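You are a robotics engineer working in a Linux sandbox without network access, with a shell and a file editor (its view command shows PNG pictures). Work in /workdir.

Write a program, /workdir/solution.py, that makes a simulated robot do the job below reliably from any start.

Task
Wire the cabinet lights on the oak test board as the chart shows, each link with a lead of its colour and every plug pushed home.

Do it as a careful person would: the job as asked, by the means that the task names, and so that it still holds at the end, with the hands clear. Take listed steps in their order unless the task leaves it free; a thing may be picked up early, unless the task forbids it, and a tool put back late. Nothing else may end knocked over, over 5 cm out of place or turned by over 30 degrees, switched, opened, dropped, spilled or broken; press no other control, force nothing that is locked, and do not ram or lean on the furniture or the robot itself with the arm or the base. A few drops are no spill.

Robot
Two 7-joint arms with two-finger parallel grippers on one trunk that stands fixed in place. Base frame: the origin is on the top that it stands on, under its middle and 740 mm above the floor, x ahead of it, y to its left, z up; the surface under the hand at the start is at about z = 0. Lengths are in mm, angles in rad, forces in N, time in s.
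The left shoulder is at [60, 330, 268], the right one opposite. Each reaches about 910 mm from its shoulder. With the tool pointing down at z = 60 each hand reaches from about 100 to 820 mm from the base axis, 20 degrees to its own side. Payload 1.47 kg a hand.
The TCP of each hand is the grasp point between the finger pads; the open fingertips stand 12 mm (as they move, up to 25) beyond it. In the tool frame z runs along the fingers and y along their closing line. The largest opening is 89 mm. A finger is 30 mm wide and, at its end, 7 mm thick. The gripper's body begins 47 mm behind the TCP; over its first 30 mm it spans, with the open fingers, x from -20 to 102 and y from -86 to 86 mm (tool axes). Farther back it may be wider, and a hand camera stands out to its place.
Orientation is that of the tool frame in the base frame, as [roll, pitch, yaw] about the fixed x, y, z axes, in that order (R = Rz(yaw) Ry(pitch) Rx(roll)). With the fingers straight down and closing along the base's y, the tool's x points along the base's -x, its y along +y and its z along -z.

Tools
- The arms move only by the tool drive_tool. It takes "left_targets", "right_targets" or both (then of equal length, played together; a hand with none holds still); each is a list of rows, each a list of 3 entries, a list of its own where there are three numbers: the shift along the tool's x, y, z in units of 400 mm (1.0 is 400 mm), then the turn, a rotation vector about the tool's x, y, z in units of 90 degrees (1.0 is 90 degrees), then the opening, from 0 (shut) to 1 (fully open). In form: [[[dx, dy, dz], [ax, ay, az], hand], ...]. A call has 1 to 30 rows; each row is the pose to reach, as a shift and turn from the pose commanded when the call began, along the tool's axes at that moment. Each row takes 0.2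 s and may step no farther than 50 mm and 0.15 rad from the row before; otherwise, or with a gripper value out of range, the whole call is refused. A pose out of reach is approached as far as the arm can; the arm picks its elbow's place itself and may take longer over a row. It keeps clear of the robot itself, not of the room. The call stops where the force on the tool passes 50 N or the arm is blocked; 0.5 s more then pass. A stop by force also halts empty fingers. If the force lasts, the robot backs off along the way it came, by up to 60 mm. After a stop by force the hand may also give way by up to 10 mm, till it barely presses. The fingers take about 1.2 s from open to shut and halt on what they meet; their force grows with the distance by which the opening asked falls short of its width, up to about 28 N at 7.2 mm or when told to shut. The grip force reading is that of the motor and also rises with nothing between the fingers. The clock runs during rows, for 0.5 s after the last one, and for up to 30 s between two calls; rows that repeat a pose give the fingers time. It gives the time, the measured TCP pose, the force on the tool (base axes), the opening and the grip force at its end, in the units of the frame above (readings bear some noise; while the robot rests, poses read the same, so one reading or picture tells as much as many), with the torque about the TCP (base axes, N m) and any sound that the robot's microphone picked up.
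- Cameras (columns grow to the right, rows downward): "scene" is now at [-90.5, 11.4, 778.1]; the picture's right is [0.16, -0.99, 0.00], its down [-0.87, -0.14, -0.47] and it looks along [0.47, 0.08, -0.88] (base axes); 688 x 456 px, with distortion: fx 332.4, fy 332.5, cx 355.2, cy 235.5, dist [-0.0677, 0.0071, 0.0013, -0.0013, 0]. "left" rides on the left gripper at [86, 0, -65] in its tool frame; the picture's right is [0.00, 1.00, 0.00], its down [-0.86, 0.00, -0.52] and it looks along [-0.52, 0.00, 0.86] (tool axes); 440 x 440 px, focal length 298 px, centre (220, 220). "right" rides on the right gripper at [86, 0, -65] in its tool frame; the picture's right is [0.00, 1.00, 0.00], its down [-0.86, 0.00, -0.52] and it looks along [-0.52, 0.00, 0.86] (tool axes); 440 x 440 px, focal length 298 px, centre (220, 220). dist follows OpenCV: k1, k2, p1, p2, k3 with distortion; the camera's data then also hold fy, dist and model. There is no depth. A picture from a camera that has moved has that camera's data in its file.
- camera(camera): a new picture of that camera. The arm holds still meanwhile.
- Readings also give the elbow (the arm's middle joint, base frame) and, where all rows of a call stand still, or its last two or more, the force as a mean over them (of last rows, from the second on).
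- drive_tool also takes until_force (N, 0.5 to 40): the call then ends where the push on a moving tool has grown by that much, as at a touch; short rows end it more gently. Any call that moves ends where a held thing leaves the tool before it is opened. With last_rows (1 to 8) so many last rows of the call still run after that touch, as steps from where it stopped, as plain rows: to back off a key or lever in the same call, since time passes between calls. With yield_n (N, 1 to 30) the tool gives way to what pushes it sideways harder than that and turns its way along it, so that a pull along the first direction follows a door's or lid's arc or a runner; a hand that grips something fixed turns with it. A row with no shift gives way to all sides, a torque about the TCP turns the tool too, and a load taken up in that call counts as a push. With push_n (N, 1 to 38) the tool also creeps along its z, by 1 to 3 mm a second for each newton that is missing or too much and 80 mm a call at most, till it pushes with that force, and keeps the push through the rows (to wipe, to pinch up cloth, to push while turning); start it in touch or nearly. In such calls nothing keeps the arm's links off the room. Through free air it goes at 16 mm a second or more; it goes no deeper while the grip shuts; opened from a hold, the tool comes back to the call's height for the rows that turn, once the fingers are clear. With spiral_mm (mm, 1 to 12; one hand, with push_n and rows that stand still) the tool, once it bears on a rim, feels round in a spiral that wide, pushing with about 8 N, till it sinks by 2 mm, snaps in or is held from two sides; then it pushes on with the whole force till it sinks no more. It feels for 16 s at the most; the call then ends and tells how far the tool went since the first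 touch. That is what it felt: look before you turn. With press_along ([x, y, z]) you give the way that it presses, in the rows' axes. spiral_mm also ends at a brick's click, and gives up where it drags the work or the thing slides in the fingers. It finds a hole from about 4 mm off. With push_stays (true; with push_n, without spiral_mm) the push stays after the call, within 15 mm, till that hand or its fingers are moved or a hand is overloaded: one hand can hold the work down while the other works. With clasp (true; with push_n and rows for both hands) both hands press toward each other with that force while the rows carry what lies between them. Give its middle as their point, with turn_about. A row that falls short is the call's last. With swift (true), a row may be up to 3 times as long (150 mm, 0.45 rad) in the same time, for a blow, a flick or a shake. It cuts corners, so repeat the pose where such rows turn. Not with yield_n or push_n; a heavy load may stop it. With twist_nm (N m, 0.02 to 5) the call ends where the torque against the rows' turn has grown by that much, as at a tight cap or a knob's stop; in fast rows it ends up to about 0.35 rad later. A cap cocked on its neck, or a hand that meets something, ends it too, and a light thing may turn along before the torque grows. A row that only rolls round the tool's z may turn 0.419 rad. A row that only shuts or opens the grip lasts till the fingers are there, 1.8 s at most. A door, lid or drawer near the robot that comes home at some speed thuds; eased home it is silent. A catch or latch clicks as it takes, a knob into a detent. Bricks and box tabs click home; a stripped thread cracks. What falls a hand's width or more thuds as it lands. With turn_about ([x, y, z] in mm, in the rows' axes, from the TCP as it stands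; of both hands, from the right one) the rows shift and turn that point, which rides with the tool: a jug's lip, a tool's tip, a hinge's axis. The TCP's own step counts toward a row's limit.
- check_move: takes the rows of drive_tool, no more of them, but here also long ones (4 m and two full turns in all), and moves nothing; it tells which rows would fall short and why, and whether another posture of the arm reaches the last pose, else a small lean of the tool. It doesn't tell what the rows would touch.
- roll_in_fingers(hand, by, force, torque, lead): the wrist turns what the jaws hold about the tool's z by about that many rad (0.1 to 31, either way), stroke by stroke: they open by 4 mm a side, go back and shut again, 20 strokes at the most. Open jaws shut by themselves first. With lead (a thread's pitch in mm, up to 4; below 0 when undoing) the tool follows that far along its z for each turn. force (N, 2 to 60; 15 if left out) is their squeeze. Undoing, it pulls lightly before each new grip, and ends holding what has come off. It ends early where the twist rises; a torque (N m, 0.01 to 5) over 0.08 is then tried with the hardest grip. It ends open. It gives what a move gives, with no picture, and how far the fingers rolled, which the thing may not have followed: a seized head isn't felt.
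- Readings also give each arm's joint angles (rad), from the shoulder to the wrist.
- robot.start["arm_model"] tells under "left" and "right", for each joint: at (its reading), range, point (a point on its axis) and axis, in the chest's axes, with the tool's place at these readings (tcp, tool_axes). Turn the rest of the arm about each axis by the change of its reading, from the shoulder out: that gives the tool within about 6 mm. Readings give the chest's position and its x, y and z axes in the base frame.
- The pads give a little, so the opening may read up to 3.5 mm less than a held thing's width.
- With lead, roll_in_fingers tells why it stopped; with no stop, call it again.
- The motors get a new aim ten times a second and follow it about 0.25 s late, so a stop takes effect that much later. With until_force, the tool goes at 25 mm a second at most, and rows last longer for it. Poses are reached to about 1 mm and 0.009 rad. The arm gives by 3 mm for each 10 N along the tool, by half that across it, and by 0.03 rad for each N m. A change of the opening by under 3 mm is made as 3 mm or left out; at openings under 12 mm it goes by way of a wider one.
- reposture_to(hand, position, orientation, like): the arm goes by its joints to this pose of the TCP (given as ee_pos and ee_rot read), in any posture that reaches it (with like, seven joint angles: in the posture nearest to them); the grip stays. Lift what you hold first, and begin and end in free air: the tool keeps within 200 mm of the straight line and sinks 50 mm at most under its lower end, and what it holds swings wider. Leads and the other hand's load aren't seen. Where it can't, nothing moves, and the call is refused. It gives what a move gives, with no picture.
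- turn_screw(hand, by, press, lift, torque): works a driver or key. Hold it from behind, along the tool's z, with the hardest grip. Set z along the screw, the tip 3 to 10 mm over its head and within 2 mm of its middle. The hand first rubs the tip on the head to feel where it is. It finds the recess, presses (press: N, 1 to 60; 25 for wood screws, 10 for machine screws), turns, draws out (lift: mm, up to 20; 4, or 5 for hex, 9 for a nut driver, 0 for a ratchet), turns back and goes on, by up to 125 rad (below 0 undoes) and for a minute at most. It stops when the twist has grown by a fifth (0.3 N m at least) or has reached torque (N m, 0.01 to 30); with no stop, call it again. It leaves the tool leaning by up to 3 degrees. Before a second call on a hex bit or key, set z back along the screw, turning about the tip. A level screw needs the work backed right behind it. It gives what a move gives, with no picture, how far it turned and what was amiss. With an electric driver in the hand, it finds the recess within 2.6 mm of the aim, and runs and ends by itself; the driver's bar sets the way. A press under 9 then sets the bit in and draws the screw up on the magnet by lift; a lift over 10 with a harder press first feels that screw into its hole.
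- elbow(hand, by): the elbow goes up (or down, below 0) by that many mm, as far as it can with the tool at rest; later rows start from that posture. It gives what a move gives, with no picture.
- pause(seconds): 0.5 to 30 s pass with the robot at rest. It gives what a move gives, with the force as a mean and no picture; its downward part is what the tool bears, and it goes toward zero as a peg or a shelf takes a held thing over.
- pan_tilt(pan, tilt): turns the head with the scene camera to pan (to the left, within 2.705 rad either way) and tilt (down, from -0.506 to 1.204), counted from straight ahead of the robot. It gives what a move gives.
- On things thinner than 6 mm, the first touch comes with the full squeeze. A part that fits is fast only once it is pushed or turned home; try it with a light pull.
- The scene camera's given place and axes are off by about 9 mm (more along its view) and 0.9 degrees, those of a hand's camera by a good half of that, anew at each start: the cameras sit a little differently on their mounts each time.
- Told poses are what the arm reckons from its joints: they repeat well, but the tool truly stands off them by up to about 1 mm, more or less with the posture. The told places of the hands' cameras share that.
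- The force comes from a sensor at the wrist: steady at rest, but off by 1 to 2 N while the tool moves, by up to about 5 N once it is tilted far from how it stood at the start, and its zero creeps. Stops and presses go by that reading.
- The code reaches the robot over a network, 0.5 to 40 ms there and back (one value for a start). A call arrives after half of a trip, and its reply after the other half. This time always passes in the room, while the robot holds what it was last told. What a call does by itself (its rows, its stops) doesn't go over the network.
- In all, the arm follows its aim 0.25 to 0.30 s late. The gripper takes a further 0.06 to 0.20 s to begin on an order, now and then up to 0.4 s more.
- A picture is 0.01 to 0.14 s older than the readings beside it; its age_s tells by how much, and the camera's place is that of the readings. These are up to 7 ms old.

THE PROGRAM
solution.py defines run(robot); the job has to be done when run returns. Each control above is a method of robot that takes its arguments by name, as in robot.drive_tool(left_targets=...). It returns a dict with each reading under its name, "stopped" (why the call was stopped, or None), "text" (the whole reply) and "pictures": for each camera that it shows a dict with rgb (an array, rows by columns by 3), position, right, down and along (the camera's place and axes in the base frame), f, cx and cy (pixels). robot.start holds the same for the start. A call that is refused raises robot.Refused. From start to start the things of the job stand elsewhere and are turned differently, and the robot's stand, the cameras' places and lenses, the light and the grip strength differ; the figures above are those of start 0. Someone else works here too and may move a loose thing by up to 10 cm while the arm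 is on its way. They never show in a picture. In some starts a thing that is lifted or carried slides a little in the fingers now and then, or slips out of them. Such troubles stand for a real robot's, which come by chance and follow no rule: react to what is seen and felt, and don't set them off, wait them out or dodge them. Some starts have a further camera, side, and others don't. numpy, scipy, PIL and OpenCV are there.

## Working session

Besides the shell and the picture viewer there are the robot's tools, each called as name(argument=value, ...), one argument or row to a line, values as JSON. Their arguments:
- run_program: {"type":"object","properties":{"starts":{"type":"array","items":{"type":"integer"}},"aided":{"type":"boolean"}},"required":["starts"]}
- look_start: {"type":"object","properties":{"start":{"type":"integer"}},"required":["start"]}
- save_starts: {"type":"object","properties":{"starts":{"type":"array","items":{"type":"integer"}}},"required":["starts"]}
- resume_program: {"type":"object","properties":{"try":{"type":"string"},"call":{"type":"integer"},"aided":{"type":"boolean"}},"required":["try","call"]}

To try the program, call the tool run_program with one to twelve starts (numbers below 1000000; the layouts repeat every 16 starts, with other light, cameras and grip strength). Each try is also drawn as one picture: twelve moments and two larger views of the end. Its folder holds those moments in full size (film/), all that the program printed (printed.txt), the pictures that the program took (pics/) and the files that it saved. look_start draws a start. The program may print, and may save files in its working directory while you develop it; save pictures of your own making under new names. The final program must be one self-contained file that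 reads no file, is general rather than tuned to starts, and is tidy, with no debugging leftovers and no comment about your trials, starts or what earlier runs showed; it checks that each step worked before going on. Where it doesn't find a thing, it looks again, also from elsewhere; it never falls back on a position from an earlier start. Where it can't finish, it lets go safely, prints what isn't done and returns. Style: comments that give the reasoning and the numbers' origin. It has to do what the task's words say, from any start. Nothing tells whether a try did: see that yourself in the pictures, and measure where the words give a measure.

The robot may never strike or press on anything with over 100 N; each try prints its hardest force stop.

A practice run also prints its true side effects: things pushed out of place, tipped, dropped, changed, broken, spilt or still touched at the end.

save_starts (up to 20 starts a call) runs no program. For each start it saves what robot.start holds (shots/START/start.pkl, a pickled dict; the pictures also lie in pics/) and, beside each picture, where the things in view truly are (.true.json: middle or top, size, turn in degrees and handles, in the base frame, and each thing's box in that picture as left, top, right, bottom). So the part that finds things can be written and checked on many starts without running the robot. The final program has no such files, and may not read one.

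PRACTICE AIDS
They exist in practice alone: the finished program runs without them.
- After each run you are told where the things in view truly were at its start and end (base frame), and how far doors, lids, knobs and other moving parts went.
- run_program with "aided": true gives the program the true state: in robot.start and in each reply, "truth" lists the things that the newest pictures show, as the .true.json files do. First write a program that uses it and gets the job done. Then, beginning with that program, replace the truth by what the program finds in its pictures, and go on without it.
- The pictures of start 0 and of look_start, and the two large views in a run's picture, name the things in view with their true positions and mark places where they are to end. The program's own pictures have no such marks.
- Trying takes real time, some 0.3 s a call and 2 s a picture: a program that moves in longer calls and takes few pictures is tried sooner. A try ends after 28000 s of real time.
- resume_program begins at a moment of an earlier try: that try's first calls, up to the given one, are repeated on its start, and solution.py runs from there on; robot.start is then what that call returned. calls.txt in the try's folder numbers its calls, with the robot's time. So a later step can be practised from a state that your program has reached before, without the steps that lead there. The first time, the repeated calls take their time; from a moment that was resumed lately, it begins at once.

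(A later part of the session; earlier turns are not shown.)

run_program(
  starts=[1,2,3,4,5,7,8,9],
  aided=true,
)

```text
start 1: the program ran to its end; ended at 1008 s after 662 calls; force stops 1, the hardest at 53 N; side effects: none; picture: runs/010_start1/film.png
truly, at the start (base frame, mm): yellow lead middle [284.0, 321.0, 3.0]; yellow plug middle [400.0, 279.0, 7.0], turned -124.0 degrees; yellow plug middle [367.0, 229.0, 7.0], turned -124.0 degrees; red lead middle [233.0, 53.0, 3.0]; red plug middle [338.0, 113.0, 7.0], turned -74.0 degrees; red plug middle [355.0, 55.0, 7.0], turned -74.0 degrees; red lead middle [298.0, -58.0, 3.0]; red plug middle [404.0, 2.0, 7.0], turned -75.0 degrees; red plug middle [420.0, -56.0, 7.0], turned -75.0 degrees; black lead middle [272.0, -145.0, 4.0]; black plug middle [391.0, -110.0, 7.0], turned -88.0 degrees; black plug middle [391.0, -168.0, 7.0], turned -89.0 degrees; black lead middle [268.0, -207.0, 4.0]; black plug middle [391.0, -215.0, 6.0], turned -104.0 degrees; black plug middle [375.0, -268.0, 7.0], turned -110.0 degrees; black lead middle [259.0, -388.0, 3.0]
truly, at the end (base frame, mm): yellow lead middle [374.0, 226.0, 18.0]; yellow plug middle [478.0, 340.0, 36.0], turned -90.0 degrees; yellow plug middle [478.0, 111.0, 36.0], turned -91.0 degrees; red lead middle [362.0, 133.0, 20.0]; red plug middle [476.0, 205.0, 37.0], turned -89.0 degrees; red plug middle [476.0, 65.0, 36.0], turned -90.0 degrees; red lead middle [365.0, -66.0, 15.0]; red plug middle [476.0, 19.0, 36.0], turned -89.0 degrees; red plug middle [475.0, -149.0, 35.0], turned -91.0 degrees; black lead middle [374.0, -353.0, 18.0]; black plug middle [478.0, -237.0, 36.0], turned -90.0 degrees; black plug middle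 [478.0, -470.0, 36.0], turned -90.0 degrees; black lead middle [348.0, -130.0, 13.0]; black plug middle [350.0, -70.0, 7.0], turned 90.0 degrees; black plug middle [478.0, -193.0, 36.0], turned 89.0 degrees; black lead middle [415.0, -273.0, 32.0]
SPLITTER 1: the plug isn't where it was
HOB IN: a hand didn't arrive (stopped in row 15 (right hand): the force on the tool passed its limit at 53 N (the readings are from after the stop); the commanded pose is now the measured one)
HOB IN: a hand didn't arrive (stopped in row 5 (right hand): the held thing left the tool; the commanded pose is now the measured one)
HOB IN: something lies over the plug
HOB IN: the fingers came down on something
HOB IN: the fingers came down on something
HOB IN: the plug didn't snap in
HOB IN: the plug didn't snap in
HOB IN: the plug didn't snap in
HOB IN: the plug didn't snap in
HOB IN: the plug didn't snap in
HOB IN: the plug didn't snap in
HOB IN: the plug didn't snap in
HOB IN: the plug didn't snap in
HOB IN: the plug didn't snap in
HOB IN: the plug didn't snap in
HOB IN: the plug didn't snap in
HOB IN: the plug didn't snap in
HOB IN: the plug didn't snap in
HOB IN: the plug didn't snap in
HOB IN: the plug didn't snap in
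plugged 11 surveys 36 t 1008 real 2280

start 2: the program ran to its end; ended at 369 s after 266 calls; force stops 0; side effects: none; picture: runs/010_start2/film.png
truly, at the start (base frame, mm): yellow lead middle [339.0, 175.0, 3.0]; yellow plug middle [440.0, 247.0, 7.0], turned -68.0 degrees; yellow plug middle [462.0, 191.0, 7.0], turned -68.0 degrees; red lead middle [273.0, 91.0, 4.0]; red plug middle [396.0, 115.0, 7.0], turned -91.0 degrees; red plug middle [386.0, 59.0, 7.0], turned -91.0 degrees; red lead middle [286.0, 18.0, 4.0]; red plug middle [406.0, 2.0, 7.0], turned -109.0 degrees; red plug middle [384.0, -54.0, 6.0], turned -113.0 degrees; black lead middle [331.0, -158.0, 3.0]; black plug middle [446.0, -112.0, 7.0], turned -82.0 degrees; black plug middle [453.0, -171.0, 7.0], turned -81.0 degrees; black lead middle [250.0, -231.0, 3.0]; black plug middle [370.0, -242.0, 7.0], turned -107.0 degrees; black plug middle [359.0, -292.0, 7.0], turned -107.0 degrees; black lead middle [276.0, -334.0, 3.0]
truly, at the end (base frame, mm): yellow lead middle [374.0, 226.0, 18.0]; yellow plug middle [478.0, 340.0, 36.0], turned -90.0 degrees; yellow plug middle [478.0, 111.0, 36.0], turned -90.0 degrees; red lead middle [374.0, 99.0, 21.0]; red plug middle [476.0, 205.0, 36.0], turned -89.0 degrees; red plug middle [476.0, 65.0, 36.0], turned -90.0 degrees; red lead middle [367.0, -47.0, 21.0]; red plug middle [476.0, 19.0, 36.0], turned -90.0 degrees; red plug middle [476.0, -149.0, 36.0], turned -91.0 degrees; black lead middle [362.0, -132.0, 18.0]; black plug middle [478.0, -65.0, 36.0], turned -90.0 degrees; black plug middle [478.0, -193.0, 36.0], turned -90.0 degrees; black lead middle [374.0, -354.0, 19.0]; black plug middle [478.0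, -237.0, 36.0], turned -90.0 degrees; black plug middle [478.0, -470.0, 36.0], turned -90.0 degrees; black lead middle [370.0, -314.0, 17.0]
plugged 12 surveys 15 t 369 real 861

start 3: the program ran to its end; ended at 350 s after 253 calls; force stops 0; side effects: none; picture: runs/010_start3/film.png
truly, at the start (base frame, mm): yellow lead middle [311.0, 221.0, 3.0]; yellow plug middle [435.0, 214.0, 7.0], turned -107.0 degrees; yellow plug middle [417.0, 157.0, 7.0], turned -107.0 degrees; red lead middle [307.0, 107.0, 3.0]; red plug middle [428.0, 102.0, 7.0], turned -107.0 degrees; red plug middle [411.0, 45.0, 7.0], turned -107.0 degrees; red lead middle [272.0, -89.0, 3.0]; red plug middle [390.0, -58.0, 7.0], turned -89.0 degrees; red plug middle [390.0, -118.0, 7.0], turned -89.0 degrees; black lead middle [297.0, -196.0, 4.0]; black plug middle [408.0, -156.0, 7.0], turned -83.0 degrees; black plug middle [422.0, -197.0, 7.0], turned -81.0 degrees; black lead middle [339.0, -231.0, 3.0]; black plug middle [452.0, -283.0, 7.0], turned -128.0 degrees; black plug middle [412.0, -329.0, 7.0], turned -127.0 degrees; black lead middle [298.0, -493.0, 3.0]
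truly, at the end (base frame, mm): yellow lead middle [373.0, 177.0, 19.0]; yellow plug middle [478.0, 290.0, 36.0], turned -90.0 degrees; yellow plug middle [478.0, 61.0, 36.0], turned -90.0 degrees; red lead middle [363.0, 83.0, 19.0]; red plug middle [476.0, 155.0, 37.0], turned -89.0 degrees; red plug middle [476.0, 15.0, 36.0], turned -90.0 degrees; red lead middle [365.0, -113.0, 20.0]; red plug middle [476.0, -31.0, 36.0], turned -90.0 degrees; red plug middle [475.0, -199.0, 37.0], turned -91.0 degrees; black lead middle [362.0, -182.0, 18.0]; black plug middle [478.0, -115.0, 36.0], turned -89.0 degrees; black plug middle [478.0, -243.0, 36.0], turned -90.0 degrees; black lead middle [361.0, -375.0, 17.0]; black plug middle [478.0, -331.0, 36.0], turned -90.0 degrees; black plug middle [478.0, -418.0, 36.0], turned -90.0 degrees; black lead middle [390.0, -402.0, 28.0]
plugged 12 surveys 13 t 350 real 784

start 4: the program ran to its end; ended at 359 s after 260 calls; force stops 0; side effects: none; picture: runs/010_start4/film.png
truly, at the start (base frame, mm): yellow lead middle [233.0, 336.0, 3.0]; yellow plug middle [342.0, 394.0, 7.0], turned -76.0 degrees; yellow plug middle [356.0, 336.0, 7.0], turned -76.0 degrees; red lead middle [220.0, 189.0, 3.0]; red plug middle [326.0, 253.0, 7.0], turned -74.0 degrees; red plug middle [338.0, 193.0, 7.0], turned -77.0 degrees; red lead middle [264.0, 156.0, 4.0]; red plug middle [384.0, 131.0, 6.0], turned -119.0 degrees; red plug middle [356.0, 77.0, 6.0], turned -113.0 degrees; black lead middle [208.0, -26.0, 3.0]; black plug middle [323.0, 20.0, 7.0], turned -82.0 degrees; black plug middle [331.0, -39.0, 7.0], turned -82.0 degrees; black lead middle [292.0, -104.0, 3.0]; black plug middle [412.0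, -76.0, 7.0], turned -91.0 degrees; black plug middle [411.0, -136.0, 7.0], turned -91.0 degrees; black lead middle [256.0, -310.0, 3.0]
truly, at the end (base frame, mm): yellow lead middle [324.0, 326.0, 18.0]; yellow plug middle [428.0, 440.0, 36.0], turned -90.0 degrees; yellow plug middle [428.0, 211.0, 36.0], turned -91.0 degrees; red lead middle [336.0, 210.0, 22.0]; red plug middle [426.0, 165.0, 36.0], turned -91.0 degrees; red plug middle [426.0, 304.0, 36.0], turned -89.0 degrees; red lead middle [333.0, 76.0, 24.0]; red plug middle [426.0, 119.0, 35.0], turned -91.0 degrees; red plug middle [426.0, -49.0, 36.0], turned -91.0 degrees; black lead middle [312.0, -31.0, 18.0]; black plug middle [428.0, 35.0, 36.0], turned -90.0 degrees; black plug middle [428.0, -93.0, 36.0], turned -90.0 degrees; black lead middle [324.0, -253.0, 22.0]; black plug middle [428.0, -137.0, 36.0], turned -90.0 degrees; black plug middle [428.0, -370.0, 36.0], turned -90.0 degrees; black lead middle [310.0, -227.0, 17.0]
plugged 12 surveys 14 t 359 real 791

start 5: the program ran to its end; ended at 552 s after 398 calls; force stops 0; side effects: none; picture: runs/010_start5/film.png
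truly, at the start (base frame, mm): yellow lead middle [343.0, 307.0, 3.0]; yellow plug middle [440.0, 384.0, 7.0], turned -64.0 degrees; yellow plug middle [464.0, 329.0, 7.0], turned -66.0 degrees; red lead middle [261.0, 263.0, 4.0]; red plug middle [373.0, 215.0, 7.0], turned -121.0 degrees; red plug middle [341.0, 175.0, 7.0], turned -125.0 degrees; red lead middle [336.0, 74.0, 3.0]; red plug middle [441.0, 135.0, 7.0], turned -74.0 degrees; red plug middle [458.0, 78.0, 7.0], turned -74.0 degrees; black lead middle [266.0, -68.0, 3.0]; black plug middle [374.0, -8.0, 7.0], turned -75.0 degrees; black plug middle [389.0, -66.0, 7.0], turned -75.0 degrees; black lead middle [289.0, -160.0, 4.0]; black plug middle [411.0, -130.0, 7.0], turned -89.0 degrees; black plug middle [407.0, -190.0, 6.0], turned -90.0 degrees; black lead middle [250.0, -233.0, 4.0]
truly, at the end (base frame, mm): yellow lead middle [394.0, 324.0, 27.0]; yellow plug middle [478.0, 211.0, 36.0], turned -90.0 degrees; yellow plug middle [478.0, 440.0, 36.0], turned -90.0 degrees; red lead middle [363.0, 239.0, 17.0]; red plug middle [476.0, 305.0, 36.0], turned -90.0 degrees; red plug middle [476.0, 165.0, 36.0], turned -90.0 degrees; red lead middle [352.0, 88.0, 12.0]; red plug middle [476.0, 119.0, 37.0], turned -89.0 degrees; red plug middle [459.0, 76.0, 6.0], turned -73.0 degrees; black lead middle [338.0, -110.0, 13.0]; black plug middle [380.0, 5.0, 6.0], turned -44.0 degrees; black plug middle [478.0, -93.0, 36.0], turned -90.0 degrees; black lead middle [354.0, -158.0, 11.0]; black plug middle [478.0, -137.0, 36.0], turned -90.0 degrees; black plug middle [465.0, -213.0, 7.0], turned -104.0 degrees; black lead middle [387.0, -190.0, 13.0]
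HOB IN: a hand didn't arrive (out of reach)
WINDOW IN: the plug didn't snap in
HOB IN: a hand didn't arrive (out of reach)
SINK IN: the fingers came down on something
SINK IN: the fingers came down on something
HOB IN: a hand didn't arrive (out of reach)
SPLITTER IN: a hand didn't arrive (out of reach)
HOB IN: a hand didn't arrive (out of reach)
SINK IN: the fingers came down on something
SPLITTER IN: a hand didn't arrive (out of reach)
SINK IN: the fingers came down on something
HOB IN: a hand didn't arrive (out of reach)
SPLITTER IN: a hand didn't arrive (out of reach)
SINK IN: the fingers came down on something
HOB IN: a hand didn't arrive (out of reach)
SPLITTER IN: a hand didn't arrive (out of reach)
SINK IN: the fingers came down on something
HOB IN: a hand didn't arrive (out of reach)
SPLITTER IN: a hand didn't arrive (out of reach)
SINK IN: the fingers came down on something
HOB IN: a hand didn't arrive (out of reach)
SPLITTER IN: a hand didn't arrive (out of reach)
SINK IN: the fingers came down on something
HOB IN: a hand didn't arrive (out of reach)
SPLITTER IN: a hand didn't arrive (out of reach)
SINK IN: the fingers came down on something
HOB IN: a hand didn't arrive (out of reach)
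plugged 9 surveys 36 t 552 real 1172

start 7: the program ran to its end; ended at 396 s after 292 calls; force stops 0; side effects: pressed on garage north with the arm or base; picture: runs/010_start7/film.png
truly, at the start (base frame, mm): yellow lead middle [288.0, 390.0, 3.0]; yellow plug middle [393.0, 454.0, 7.0], turned -73.0 degrees; yellow plug middle [411.0, 396.0, 7.0], turned -73.0 degrees; red lead middle [311.0, 262.0, 3.0]; red plug middle [433.0, 265.0, 7.0], turned -103.0 degrees; red plug middle [419.0, 206.0, 7.0], turned -103.0 degrees; red lead middle [271.0, 141.0, 3.0]; red plug middle [391.0, 158.0, 7.0], turned -96.0 degrees; red plug middle [385.0, 99.0, 7.0], turned -96.0 degrees; black lead middle [275.0, -20.0, 4.0]; black plug middle [378.0, 49.0, 7.0], turned -70.0 degrees; black plug middle [396.0, -5.0, 7.0], turned -70.0 degrees; black lead middle [315.0, -64.0, 4.0]; black plug middle [438.0, -59.0, 6.0], turned -100.0 degrees; black plug middle [425.0, -117.0, 6.0], turned -102.0 degrees; black lead middle [280.0, -235.0, 3.0]
truly, at the end (base frame, mm): yellow lead middle [373.0, 376.0, 20.0]; yellow plug middle [478.0, 490.0, 36.0], turned -90.0 degrees; yellow plug middle [478.0, 261.0, 36.0], turned -90.0 degrees; red lead middle [363.0, 283.0, 18.0]; red plug middle [476.0, 355.0, 36.0], turned -90.0 degrees; red plug middle [476.0, 215.0, 36.0], turned -90.0 degrees; red lead middle [365.0, 87.0, 18.0]; red plug middle [476.0, 169.0, 36.0], turned -90.0 degrees; red plug middle [476.0, 1.0, 37.0], turned -91.0 degrees; black lead middle [411.0, -59.0, 24.0]; black plug middle [478.0, 85.0, 36.0], turned -89.0 degrees; black plug middle [482.0, -69.0, 6.0], turned -12.0 degrees; black lead middle [404.0, -205.0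, 21.0]; black plug middle [478.0, -320.0, 36.0], turned -91.0 degrees; black plug middle [472.0, -137.0, 6.0], turned -43.0 degrees; black lead middle [341.0, -254.0, 9.0]
SPLITTER 1: the plug isn't where it was
SPLITTER 2: there is no room to take the lead anywhere
SPLITTER 1: there is no room to take the lead anywhere
SPLITTER 2: there is no room to take the lead anywhere
SPLITTER 1: there is no room to take the lead anywhere
SPLITTER 2: there is no room to take the lead anywhere
SPLITTER 1: something lies over the plug
SPLITTER 3: a hand didn't arrive (stopped in row 4 (right hand): the arm was blocked (forearm on something outside); the commanded pose is now the measured one)
py", line 1107, in let_go
    hand.travel((at_height(hand.place[:2], HOVER_Z), hand.axes), step=25.0)
    ~~~~~~~~~~~^^^^^^^^^^^^^^^^^^^^^^^^^^^^^^^^^^^^^^^^^^^^^^^^^^^^^^^^^^^^
  File "solution.py", line 875, in travel
    self.arms.travel({self: list(route)}, step)
    ~~~~~~~~~~~~~~~~^^^^^^^^^^^^^^^^^^^^^^^^^^^
  File "solution.py", line 813, in travel
    raise Setback(f"a hand didn't arrive ({stopped or 'out of reach'})")
<run_path>.Setback: a hand didn't arrive (stopped in row 1 (right hand): the arm was blocked (forearm on something outside); the commanded pose is now the measured one)

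plugged 9 surveys 17 t 396 real 817

start 8: the program ran to its end; ended at 321 s after 221 calls; force stops 0; side effects: none; picture: runs/010_start8/film.png
truly, at the start (base frame, mm): yellow lead middle [275.0, 384.0, 3.0]; yellow plug middle [393.0, 348.0, 7.0], turned -121.0 degrees; yellow plug middle [362.0, 297.0, 7.0], turned -121.0 degrees; red lead middle [194.0, 178.0, 3.0]; red plug middle [300.0, 237.0, 7.0], turned -75.0 degrees; red plug middle [315.0, 179.0, 7.0], turned -75.0 degrees; red lead middle [230.0, 51.0, 3.0]; red plug middle [331.0, 101.0, 7.0], turned -78.0 degrees; red plug middle [357.0, 56.0, 7.0], turned -79.0 degrees; black lead middle [282.0, -29.0, 3.0]; black plug middle [405.0, -24.0, 7.0], turned -102.0 degrees; black plug middle [394.0, -82.0, 7.0], turned -102.0 degrees; black lead middle [199.0, -21.0, 4.0]; black plug middle [315.0, -44.0, 6.0], turned -114.0 degrees; black plug middle [302.0, -97.0, 6.0], turned -118.0 degrees; black lead middle [288.0, -274.0, 3.0]
truly, at the end (base frame, mm): yellow lead middle [347.0, 324.0, 20.0]; yellow plug middle [428.0, 211.0, 36.0], turned -90.0 degrees; yellow plug middle [428.0, 440.0, 36.0], turned -90.0 degrees; red lead middle [313.0, 233.0, 19.0]; red plug middle [426.0, 305.0, 37.0], turned -90.0 degrees; red plug middle [426.0, 165.0, 36.0], turned -90.0 degrees; red lead middle [317.0, 39.0, 16.0]; red plug middle [426.0, 119.0, 36.0], turned -90.0 degrees; red plug middle [425.0, -49.0, 35.0], turned -89.0 degrees; black lead middle [312.0, -32.0, 18.0]; black plug middle [428.0, 35.0, 36.0], turned -90.0 degrees; black plug middle [428.0, -93.0, 36.0], turned -90.0 degrees; black lead middle [310.0, -227.0, 19.0]; black plug middle [428.0, -181.0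, 36.0], turned -90.0 degrees; black plug middle [428.0, -268.0, 36.0], turned -90.0 degrees; black lead middle [324.0, -254.0, 19.0]
plugged 12 surveys 13 t 321 real 734

start 9: the program ran to its end; ended at 331 s after 241 calls; force stops 0; side effects: none; picture: runs/010_start9/film.png
truly, at the start (base frame, mm): yellow lead middle [266.0, 252.0, 3.0]; yellow plug middle [388.0, 241.0, 7.0], turned -109.0 degrees; yellow plug middle [369.0, 184.0, 7.0], turned -109.0 degrees; red lead middle [332.0, 98.0, 3.0]; red plug middle [447.0, 137.0, 7.0], turned -86.0 degrees; red plug middle [452.0, 77.0, 7.0], turned -86.0 degrees; red lead middle [309.0, 5.0, 3.0]; red plug middle [430.0, 7.0, 7.0], turned -103.0 degrees; red plug middle [416.0, -52.0, 7.0], turned -103.0 degrees; black lead middle [266.0, -154.0, 3.0]; black plug middle [383.0, -115.0, 7.0], turned -86.0 degrees; black plug middle [387.0, -175.0, 7.0], turned -86.0 degrees; black lead middle [235.0, -234.0, 4.0]; black plug middle [361.0, -223.0, 7.0], turned -97.0 degrees; black plug middle [346.0, -284.0, 7.0], turned -100.0 degrees; black lead middle [310.0, -270.0, 3.0]
truly, at the end (base frame, mm): yellow lead middle [394.0, 224.0, 25.0]; yellow plug middle [478.0, 111.0, 36.0], turned -90.0 degrees; yellow plug middle [478.0, 340.0, 36.0], turned -90.0 degrees; red lead middle [363.0, 134.0, 18.0]; red plug middle [476.0, 205.0, 36.0], turned -90.0 degrees; red plug middle [476.0, 65.0, 37.0], turned -90.0 degrees; red lead middle [365.0, -61.0, 20.0]; red plug middle [475.0, 19.0, 37.0], turned -91.0 degrees; red plug middle [475.0, -149.0, 35.0], turned -90.0 degrees; black lead middle [362.0, -132.0, 18.0]; black plug middle [478.0, -65.0, 36.0], turned -90.0 degrees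; black plug middle [478.0, -193.0, 36.0], turned -90.0 degrees; black lead middle [373.0, -354.0, 22.0]; black plug middle [478.0, -237.0, 36.0], turned -90.0 degrees; black plug middle [478.0, -470.0, 36.0], turned -90.0 degrees; black lead middle [361.0, -318.0, 17.0]
plugged 12 surveys 13 t 331 real 722
```

```bash
cd /workdir && cat > tmp/lg.sh <<'E'
#!/bin/sh
# lg.sh run t0 t1 [all]
awk -F'[][]' -v a=$2 -v b=$3 '$2+0>=a && $2+0<=b' /workdir/runs/$1/dev.txt | if [ -n "$4" ]; then grep -v ' view '; else grep -v '^\[ *[0-9]*\]   '; fi | cut -c1-${W:-190}
E
chmod +x tmp/lg.sh; grep -h HELD runs/010_start*/dev.txt | awk '{k=$0; sub(/.*HELD /,"",k); print k}' | awk '{print $1,$9}' | sort | uniq -c | awk '{printf "%s:%s:%s ",$2,$3,$1}'; echo; tmp/lg.sh 010_start1 0 470 | grep -v 'CLOSE\|SURVEY' | grep -n '' | sed -n '1,200p' | grep -v 'TOOK' | cut -c1-150 | tail -62
```

```text
carried:16.2:1 carried:17.5:1 carried:17.6:1 carried:17.8:1 carried:18.0:1 carried:18.1:1 carried:18.2:1 carried:18.3:5 carried:18.4:6 carried:18.5:6 carried:18.6:10 carried:18.7:10 carried:18.8:6 carried:18.9:3 carried:19.0:2 carried:19.1:5 carried:19.2:4 carried:19.4:2 carried:19.5:1 carried:19.6:3 carried:19.9:1 carried:20.1:1 carried:21.0:2 carried:21.1:1 carried:21.2:1 carried:21.4:2 carried:21.5:2 carried:21.6:1 carried:21.8:1 carried:21.9:2 carried:22.5:2 carried:22.9:2 carried:23.8:1 grasp:17.1:1 grasp:17.2:1 grasp:17.8:1 grasp:17.9:3 grasp:18.0:4 grasp:18.1:5 grasp:18.2:8 grasp:18.3:6 grasp:18.4:10 grasp:18.5:3 grasp:18.7:2 grasp:18.8:1 grasp:18.9:2 grasp:19.0:4 grasp:19.1:2 grasp:19.2:6 grasp:19.3:4 grasp:19.4:1 grasp:19.5:3 grasp:19.6:2 grasp:19.8:1 grasp:20.7:1 grasp:20.9:1 grasp:21.0:3 grasp:21.2:2 grasp:21.4:1 grasp:22.0:1 grasp:22.1:3 grasp:22.2:1 grasp:22.3:2 grasp:22.4:1 grasp:22.5:1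 grasp:22.6:2 grasp:23.5:1 grasp:24.7:1 
10:[   54] DOWN left [358.6, 232.1] -34.6 along -7.0 open 23 height 0.2
12:[   56] HELD grasp yellow plug fwd 8.6 side -0.1 down 19.2 yaw -35.0 tilt 90
13:[   59] HELD carried yellow plug fwd 7.8 side -0.2 down 18.5 yaw 0.0 tilt 91
14:[   70] MOVE r3 -> DIMMER OUT call 57
15:[   79] DOWN left [397.1, 0.6] 15.0 along -7.0 open 23 height 0.0
17:[   81] HELD grasp red plug fwd 7.1 side -0.4 down 18.1 yaw 15.0 tilt 90
18:[   83] HELD carried red plug fwd 7.4 side -0.5 down 18.3 yaw 0.0 tilt 90
19:[   95] MOVE r4 -> DIMMER IN call 73
20:[  105] DOWN left [348.2, 53.8] 15.9 along -7.0 open 23 height 0.4
22:[  106] HELD grasp red plug fwd 6.8 side -0.3 down 18.4 yaw 15.0 tilt 90
23:[  108] HELD carried red plug fwd 6.2 side -0.2 down 18.7 yaw 0.0 tilt 90
24:[  120] MOVE r5 -> DRIVER OUT call 89
25:[  130] DOWN left [340.3, 140.7] 41.8 along -7.0 open 23 height 0.5
27:[  131] HELD grasp red plug fwd 5.6 side 0.5 down 19.8 yaw 42.0 tilt 90
28:[  134] HELD carried red plug fwd 5.8 side -0.0 down 20.1 yaw 0.0 tilt 90
29:[  153] MOVE b7 -> WINDOW IN call 105
30:[  162] DOWN right [372.8, -389.5] 12.7 along -7.0 open 23 height -0.4
32:[  178] MOVE b10 -> SINK IN call 121
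33:[  187] DOWN right [382.1, -168.5] 1.4 along -7.0 open 23 height -0.5
35:[  189] HELD grasp black plug fwd 8.4 side -0.2 down 18.4 yaw 1.0 tilt 90
36:[  194] HELD carried black plug fwd 8.4 side -0.3 down 17.6 yaw 0.0 tilt 90
37:[  213] MOVE r2 -> SPLITTER IN call 146
38:[  224] DOWN right [433.0, -65.5] -18.2 along -7.0 open 23 height 0.6
40:[  226] HELD grasp red plug fwd 6.7 side 0.6 down 19.6 yaw -18.0 tilt 90
41:[  228] HELD carried red plug fwd 6.9 side 0.7 down 19.0 yaw 0.0 tilt 90
42:[  250] MOVE b11 -> HOB IN call 171
43:[  256] PULL CLEAR
44:[  261] DOWN right [436.3, -241.4] 2.6 along -56.0 open 16 height 0.7
45:[  273] MOVE b9 -> SPLITTER 1 call 189
46:[  279] PRINT SPLITTER 1: the plug isn't where it was
47:[  286] MOVE b11 -> SPLITTER 1 call 200
48:[  293] PULL CLEAR
49:[  298] DOWN right [296.3, -275.5] 1.9 along -132.0 open 16 height 0.2
50:[  307] MOVE b8 -> SPLITTER 3 call 212
51:[  316] DOWN right [390.6, -295.2] 30.9 along -7.0 open 23 height -0.4
53:[  332] MOVE b9 -> HOB IN call 228
54:[  340] DOWN right [339.2, -283.0] -2.3 along -7.0 open 23 height 3.4
56:[  343] HELD grasp black plug fwd 6.9 side -0.7 down 20.7 yaw 182.0 tilt 102
57:[  347] PRINT HOB IN: a hand didn't arrive (stopped in row 15 (right hand): the force on the tool passed its limit at 53 N (the readings are from a
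58:[  354] MOVE b6 -> SPLITTER 2 call 244
59:[  359] UNREACHABLE right [312.9, -236.1, 25.0] 75.3
60:[  363] DOWN right [312.9, -236.1] 63.8 along -7.0 open 29 height 3.6
62:[  370] HELD grasp black plug fwd 6.2 side -0.6 down 22.6 yaw 64.0 tilt 89
63:[  373] HELD carried black plug fwd 7.9 side -0.4 down 22.5 yaw 0.0 tilt 89
64:[  385] MOVE b11 -> HOB IN call 262
65:[  395] DOWN right [372.2, -112.6] 77.0 along -7.0 open 23 height 3.1
67:[  397] HELD grasp black plug fwd 11.5 side -2.0 down 24.7 yaw 257.0 tilt 92
68:[  398] PRINT HOB IN: a hand didn't arrive (stopped in row 5 (right hand): the held thing left the tool; the commanded pose is now the measured one
69:[  404] MOVE b11 -> HOB IN call 276
70:[  412] DOWN right [360.2, -109.0] 74.8 along -7.0 open 29 height 10.2
71:[  412] PRINT HOB IN: something lies over the plug
72:[  418] MOVE b9 -> SPLITTER 1 call 286
73:[  422] PULL CLEAR
74:[  426] DOWN right [400.9, -169.9] 26.2 along -32.0 open 16 height -0.4
75:[  436] LAID [397.9, -170.8]
76:[  438] MOVE b9 -> SPLITTER 1 call 300
77:[  447] DOWN right [391.2, -170.8] 6.0 along -7.0 open 23 height -0.7
79:[  448] HELD grasp black plug fwd 9.2 side -0.7 down 17.2 yaw 186.0 tilt 90
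80:[  450] HELD carried black plug fwd 9.3 side -0.9 down 17.5 yaw 180.0 tilt 90
81:[  462] MOVE b11 -> HOB IN call 316
82:[  466] PULL CLEAR
83:[  466] UNREACHABLE right [358.5, -140.1, 25.0] 85.3
```

```bash
cd /workdir && python3 tmp/rv.py 010_start1 'range(5,25)' '(0,-500)'; tmp/lg.sh 010_start1 150 560 | grep 'SURVEY' | cut -c1-170
```

```text
[  153] SURVEY 5 r2(438,-67,-17|1.16) b6(387,-109,2|1.31) b7(379,-387,14|1.25) b8(363,-329,13|1.23) b9(388,-215,-14|1.23) b10(389,-170,0|1.22) b11(371,-267,-20|1.21)
[  178] SURVEY 6 r2(437,-67,-17|1.17) b6(387,-109,3|1.30) b8(386,-289,35|1.11) b9(388,-215,-14|1.23) b10(388,-170,0|1.21) b11(370,-267,153|0.98)
[  213] SURVEY 7 r2(438,-67,-17|1.16) b6(348,-169,71|1.26) b8(406,-272,-2|0.97) b9(293,-336,-136|0.56) b11(389,-265,-129|0.87)
[  250] SURVEY 8 b6(348,-169,72|1.29) b8(406,-272,-1|0.98) b9(292,-336,-136|0.57) b11(388,-265,-128|0.88)
[  273] SURVEY 9 b6(349,-178,78|1.24) b8(409,-271,1|1.16) b9(298,-321,-130|0.43) b11(423,-245,18|1.22)
[  286] SURVEY 10 b6(350,-177,77|1.22) b8(410,-270,1|1.10) b9(299,-320,-129|0.46) b11(423,-245,18|1.19)
[  307] SURVEY 11 b6(324,-210,54|1.20) b8(396,-292,30|1.20) b9(343,-281,-5|1.13) b11(359,-248,31|1.17)
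[  332] SURVEY 12 b6(324,-211,54|1.19) b9(345,-282,-1|0.98) b11(359,-247,32|1.19)
[  354] SURVEY 13 b6(316,-231,76|0.90) b9(432,-161,19|1.12) b11(373,-104,77|1.09)
[  385] SURVEY 14 b9(430,-159,21|1.14) b11(374,-104,78|1.11)
[  404] SURVEY 15 b9(431,-159,22|1.11) b11(361,-100,85|1.06)
[  418] SURVEY 16 b9(431,-158,21|1.15) b11(364,-100,81|1.09)
[  438] SURVEY 17 b9(398,-172,3|1.19) b11(362,-110,54|0.92)
[  462] SURVEY 18 b11(367,-105,75|1.10)
[  478] SURVEY 19 b11(373,-99,84|1.19)
[  495] SURVEY 20 b11(373,-98,83|1.16)
[  518] SURVEY 21 b11(293,-254,179|1.19)
[  556] SURVEY 22 b11(381,-94,-42|1.13)
```

View /workdir/tmp/a.png

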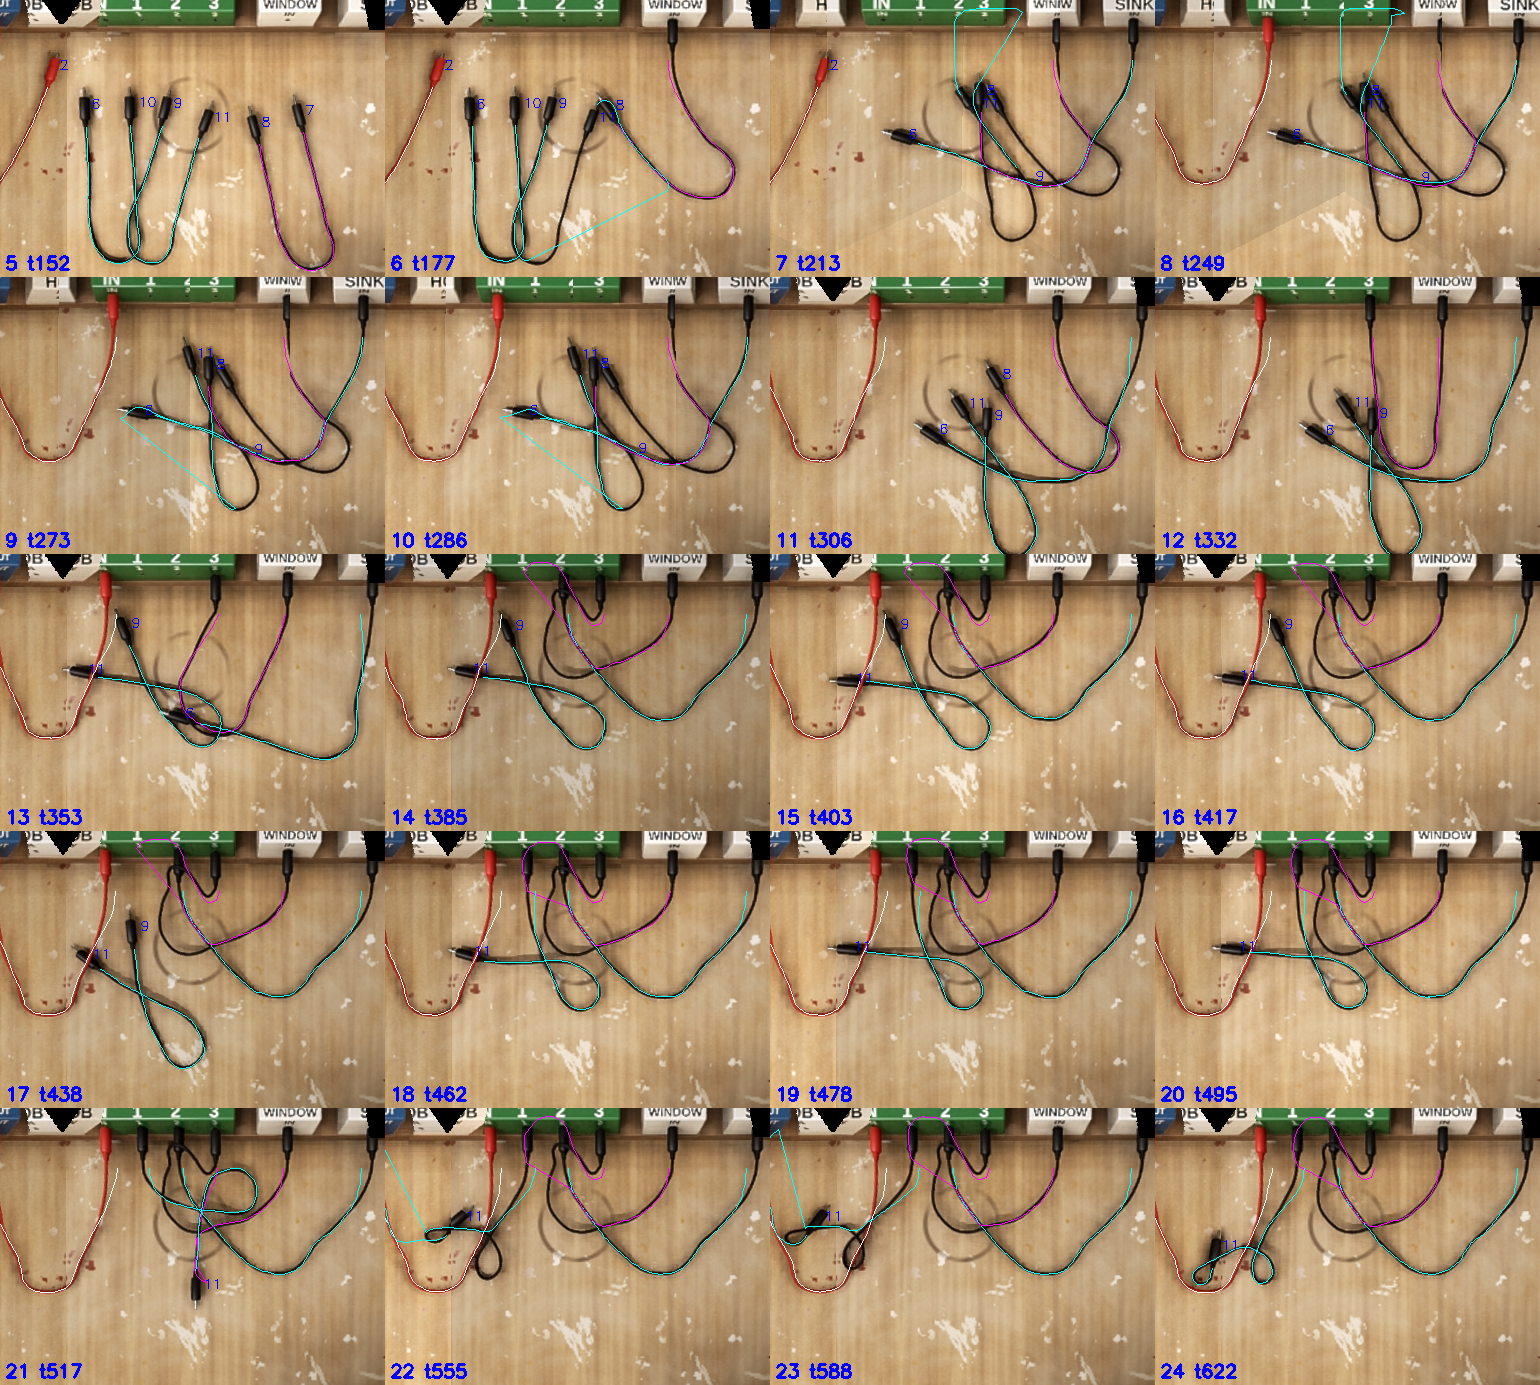

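```bash
cd /workdir && tmp/lg.sh 010_start5 150 400 | grep -v 'CLOSE\|SURVEY\|TOOK\|HELD grasp' | cut -c1-120 | head -34; grep -m1 -B4 'PRINT HOB' runs/010_start5/dev.txt | cut -c1-260;  python3 tmp/rv.py 010_start5 'range(4,16)' '(200,-400)'; cp tmp/a.png tmp/b.png; echo; tmp/lg.sh 010_start7 150 400 | grep -v 'CLOSE\|SURVEY\|TOOK\|HELD grasp' | cut -c1-120 | head -44; python3 tmp/rv.py 010_start7 'range(4,16)' '(200,-400)'
```

```text
[  156] DOWN left [435.0, 134.3] 16.4 along -7.0 open 23 height 0.0
[  159] HELD carried red plug fwd 6.3 side -0.7 down 18.7 yaw 0.0 tilt 90
[  180] MOVE r2 -> DIMMER IN call 134
[  191] DOWN left [339.7, 174.2] -51.9 along -7.0 open 23 height 0.5
[  195] HELD carried red plug fwd 5.9 side -0.7 down 18.6 yaw 0.0 tilt 90
[  206] MOVE b6 -> HOB IN call 150
[  212] PRINT HOB IN: a hand didn't arrive (out of reach)
[  216] MOVE b11 -> WINDOW IN call 158
[  226] DOWN right [365.6, -247.9] -39.6 along -7.0 open 23 height 0.5
[  246] LAID [399.4, -299.0]
[  246] PRINT WINDOW IN: the plug didn't snap in
[  249] MOVE b8 -> WINDOW IN call 181
[  260] DOWN right [366.1, -346.8] -51.0 along -7.0 open 23 height 0.6
[  277] MOVE b6 -> HOB IN call 200
[  284] PRINT HOB IN: a hand didn't arrive (out of reach)
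[  287] MOVE b11 -> SPLITTER 3 call 208
[  298] DOWN right [401.7, -319.7] -75.0 along -7.0 open 23 height 0.4
[  315] MOVE b9 -> SINK IN call 224
[  320] PULL CLEAR
[  324] DOWN right [283.7, -182.0] -33.4 along -188.0 open 16 height 4.3
[  324] PRINT SINK IN: the fingers came down on something
[  328] MOVE b9 -> SINK IN call 234
[  333] PULL CLEAR
[  336] DOWN right [428.4, -201.3] -13.2 along -40.0 open 16 height 15.2
[  336] PRINT SINK IN: the fingers came down on something
[  340] MOVE b6 -> HOB IN call 244
[  345] PRINT HOB IN: a hand didn't arrive (out of reach)
[  347] MOVE r3 -> SPLITTER IN call 249
[  353] PRINT SPLITTER IN: a hand didn't arrive (out of reach)
[  356] MOVE b6 -> HOB IN call 257
[  364] PRINT HOB IN: a hand didn't arrive (out of reach)
[  366] MOVE b9 -> SINK IN call 262
[  370] PULL CLEAR
[  374] DOWN right [428.6, -200.9] -11.6 along -40.0 open 16 height 12.1
[  206] SURVEY 7 r3(458,75,16|1.13) b6(371,-5,15|1.31) b8(352,-310,-27|1.08) b9(418,-196,5|1.08) b11(373,-253,-39|0.93)
[  206] MOVE b6 -> HOB IN call 150
[  206]   #151 9  l [369.0, 78.8, 184.5] F[-0.1, -0.2, 0.4] op23.0 r [377.2, -327.2, 320.2] F[-0.3, 0.2, 0.3] op88.3  
[  212]   #152 3  l [369.0, 78.8, 184.5] F[0.3, -0.3, 0.5] op23.0  
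[  212] PRINT HOB IN: a hand didn't arrive (out of reach)

[  151] HELD carried yellow plug fwd 9.4 side 0.1 down 19.1 yaw 0.0 tilt 90
[  161] MOVE b9 -> SINK IN call 121
[  170] DOWN right [429.2, -58.1] -11.3 along -7.0 open 23 height 0.0
[  176] HELD carried black plug fwd 8.8 side -0.1 down 18.6 yaw 0.0 tilt 90
[  188] MOVE r2 -> SPLITTER IN call 137
[  197] DOWN left [378.5, 96.0] -15.0 along -7.0 open 23 height 0.3
[  201] HELD carried red plug fwd 6.5 side 0.6 down 18.6 yaw 0.0 tilt 90
[  214] MOVE b6 -> HOB IN call 153
[  224] DOWN left [335.2, -31.5] 65.4 along -7.0 open 23 height 0.3
[  229] HELD carried black plug fwd 9.5 side 0.6 down 18.6 yaw 0.0 tilt 90
[  248] MOVE b8 -> SPLITTER 1 call 178
[  254] PRINT SPLITTER 1: the plug isn't where it was
[  265] MOVE b11 -> SPLITTER 2 call 192
[  271] PULL CLEAR
[  271] PRINT SPLITTER 2: there is no room to take the lead anywhere
[  281] MOVE b8 -> SPLITTER 1 call 206
[  287] PULL CLEAR
[  287] PRINT SPLITTER 1: there is no room to take the lead anywhere
[  298] MOVE b11 -> SPLITTER 2 call 220
[  304] PULL CLEAR
[  304] PRINT SPLITTER 2: there is no room to take the lead anywhere
[  315] MOVE b8 -> SPLITTER 1 call 234
[  321] PULL CLEAR
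[  321] PRINT SPLITTER 1: there is no room to take the lead anywhere
[  330] MOVE b11 -> SPLITTER 2 call 248
[  336] PULL CLEAR
[  336] PRINT SPLITTER 2: there is no room to take the lead anywhere
[  345] MOVE b8 -> SPLITTER 1 call 262
[  357] DOWN right [414.2, -179.7] -133.7 along -7.0 open 23 height 8.6
[  357] PRINT SPLITTER 1: something lies over the plug
[  373] MOVE b10 -> SPLITTER 3 call 281
[  380] PULL CLEAR
[  385] DOWN right [356.0, -212.7] 20.6 along -136.0 open 16 height 0.4
[  393] PRINT SPLITTER 3: a hand didn't arrive (stopped in row 4 (right hand): the arm was blocked (forearm on something
[  396] Traceback (most recent call last):
```

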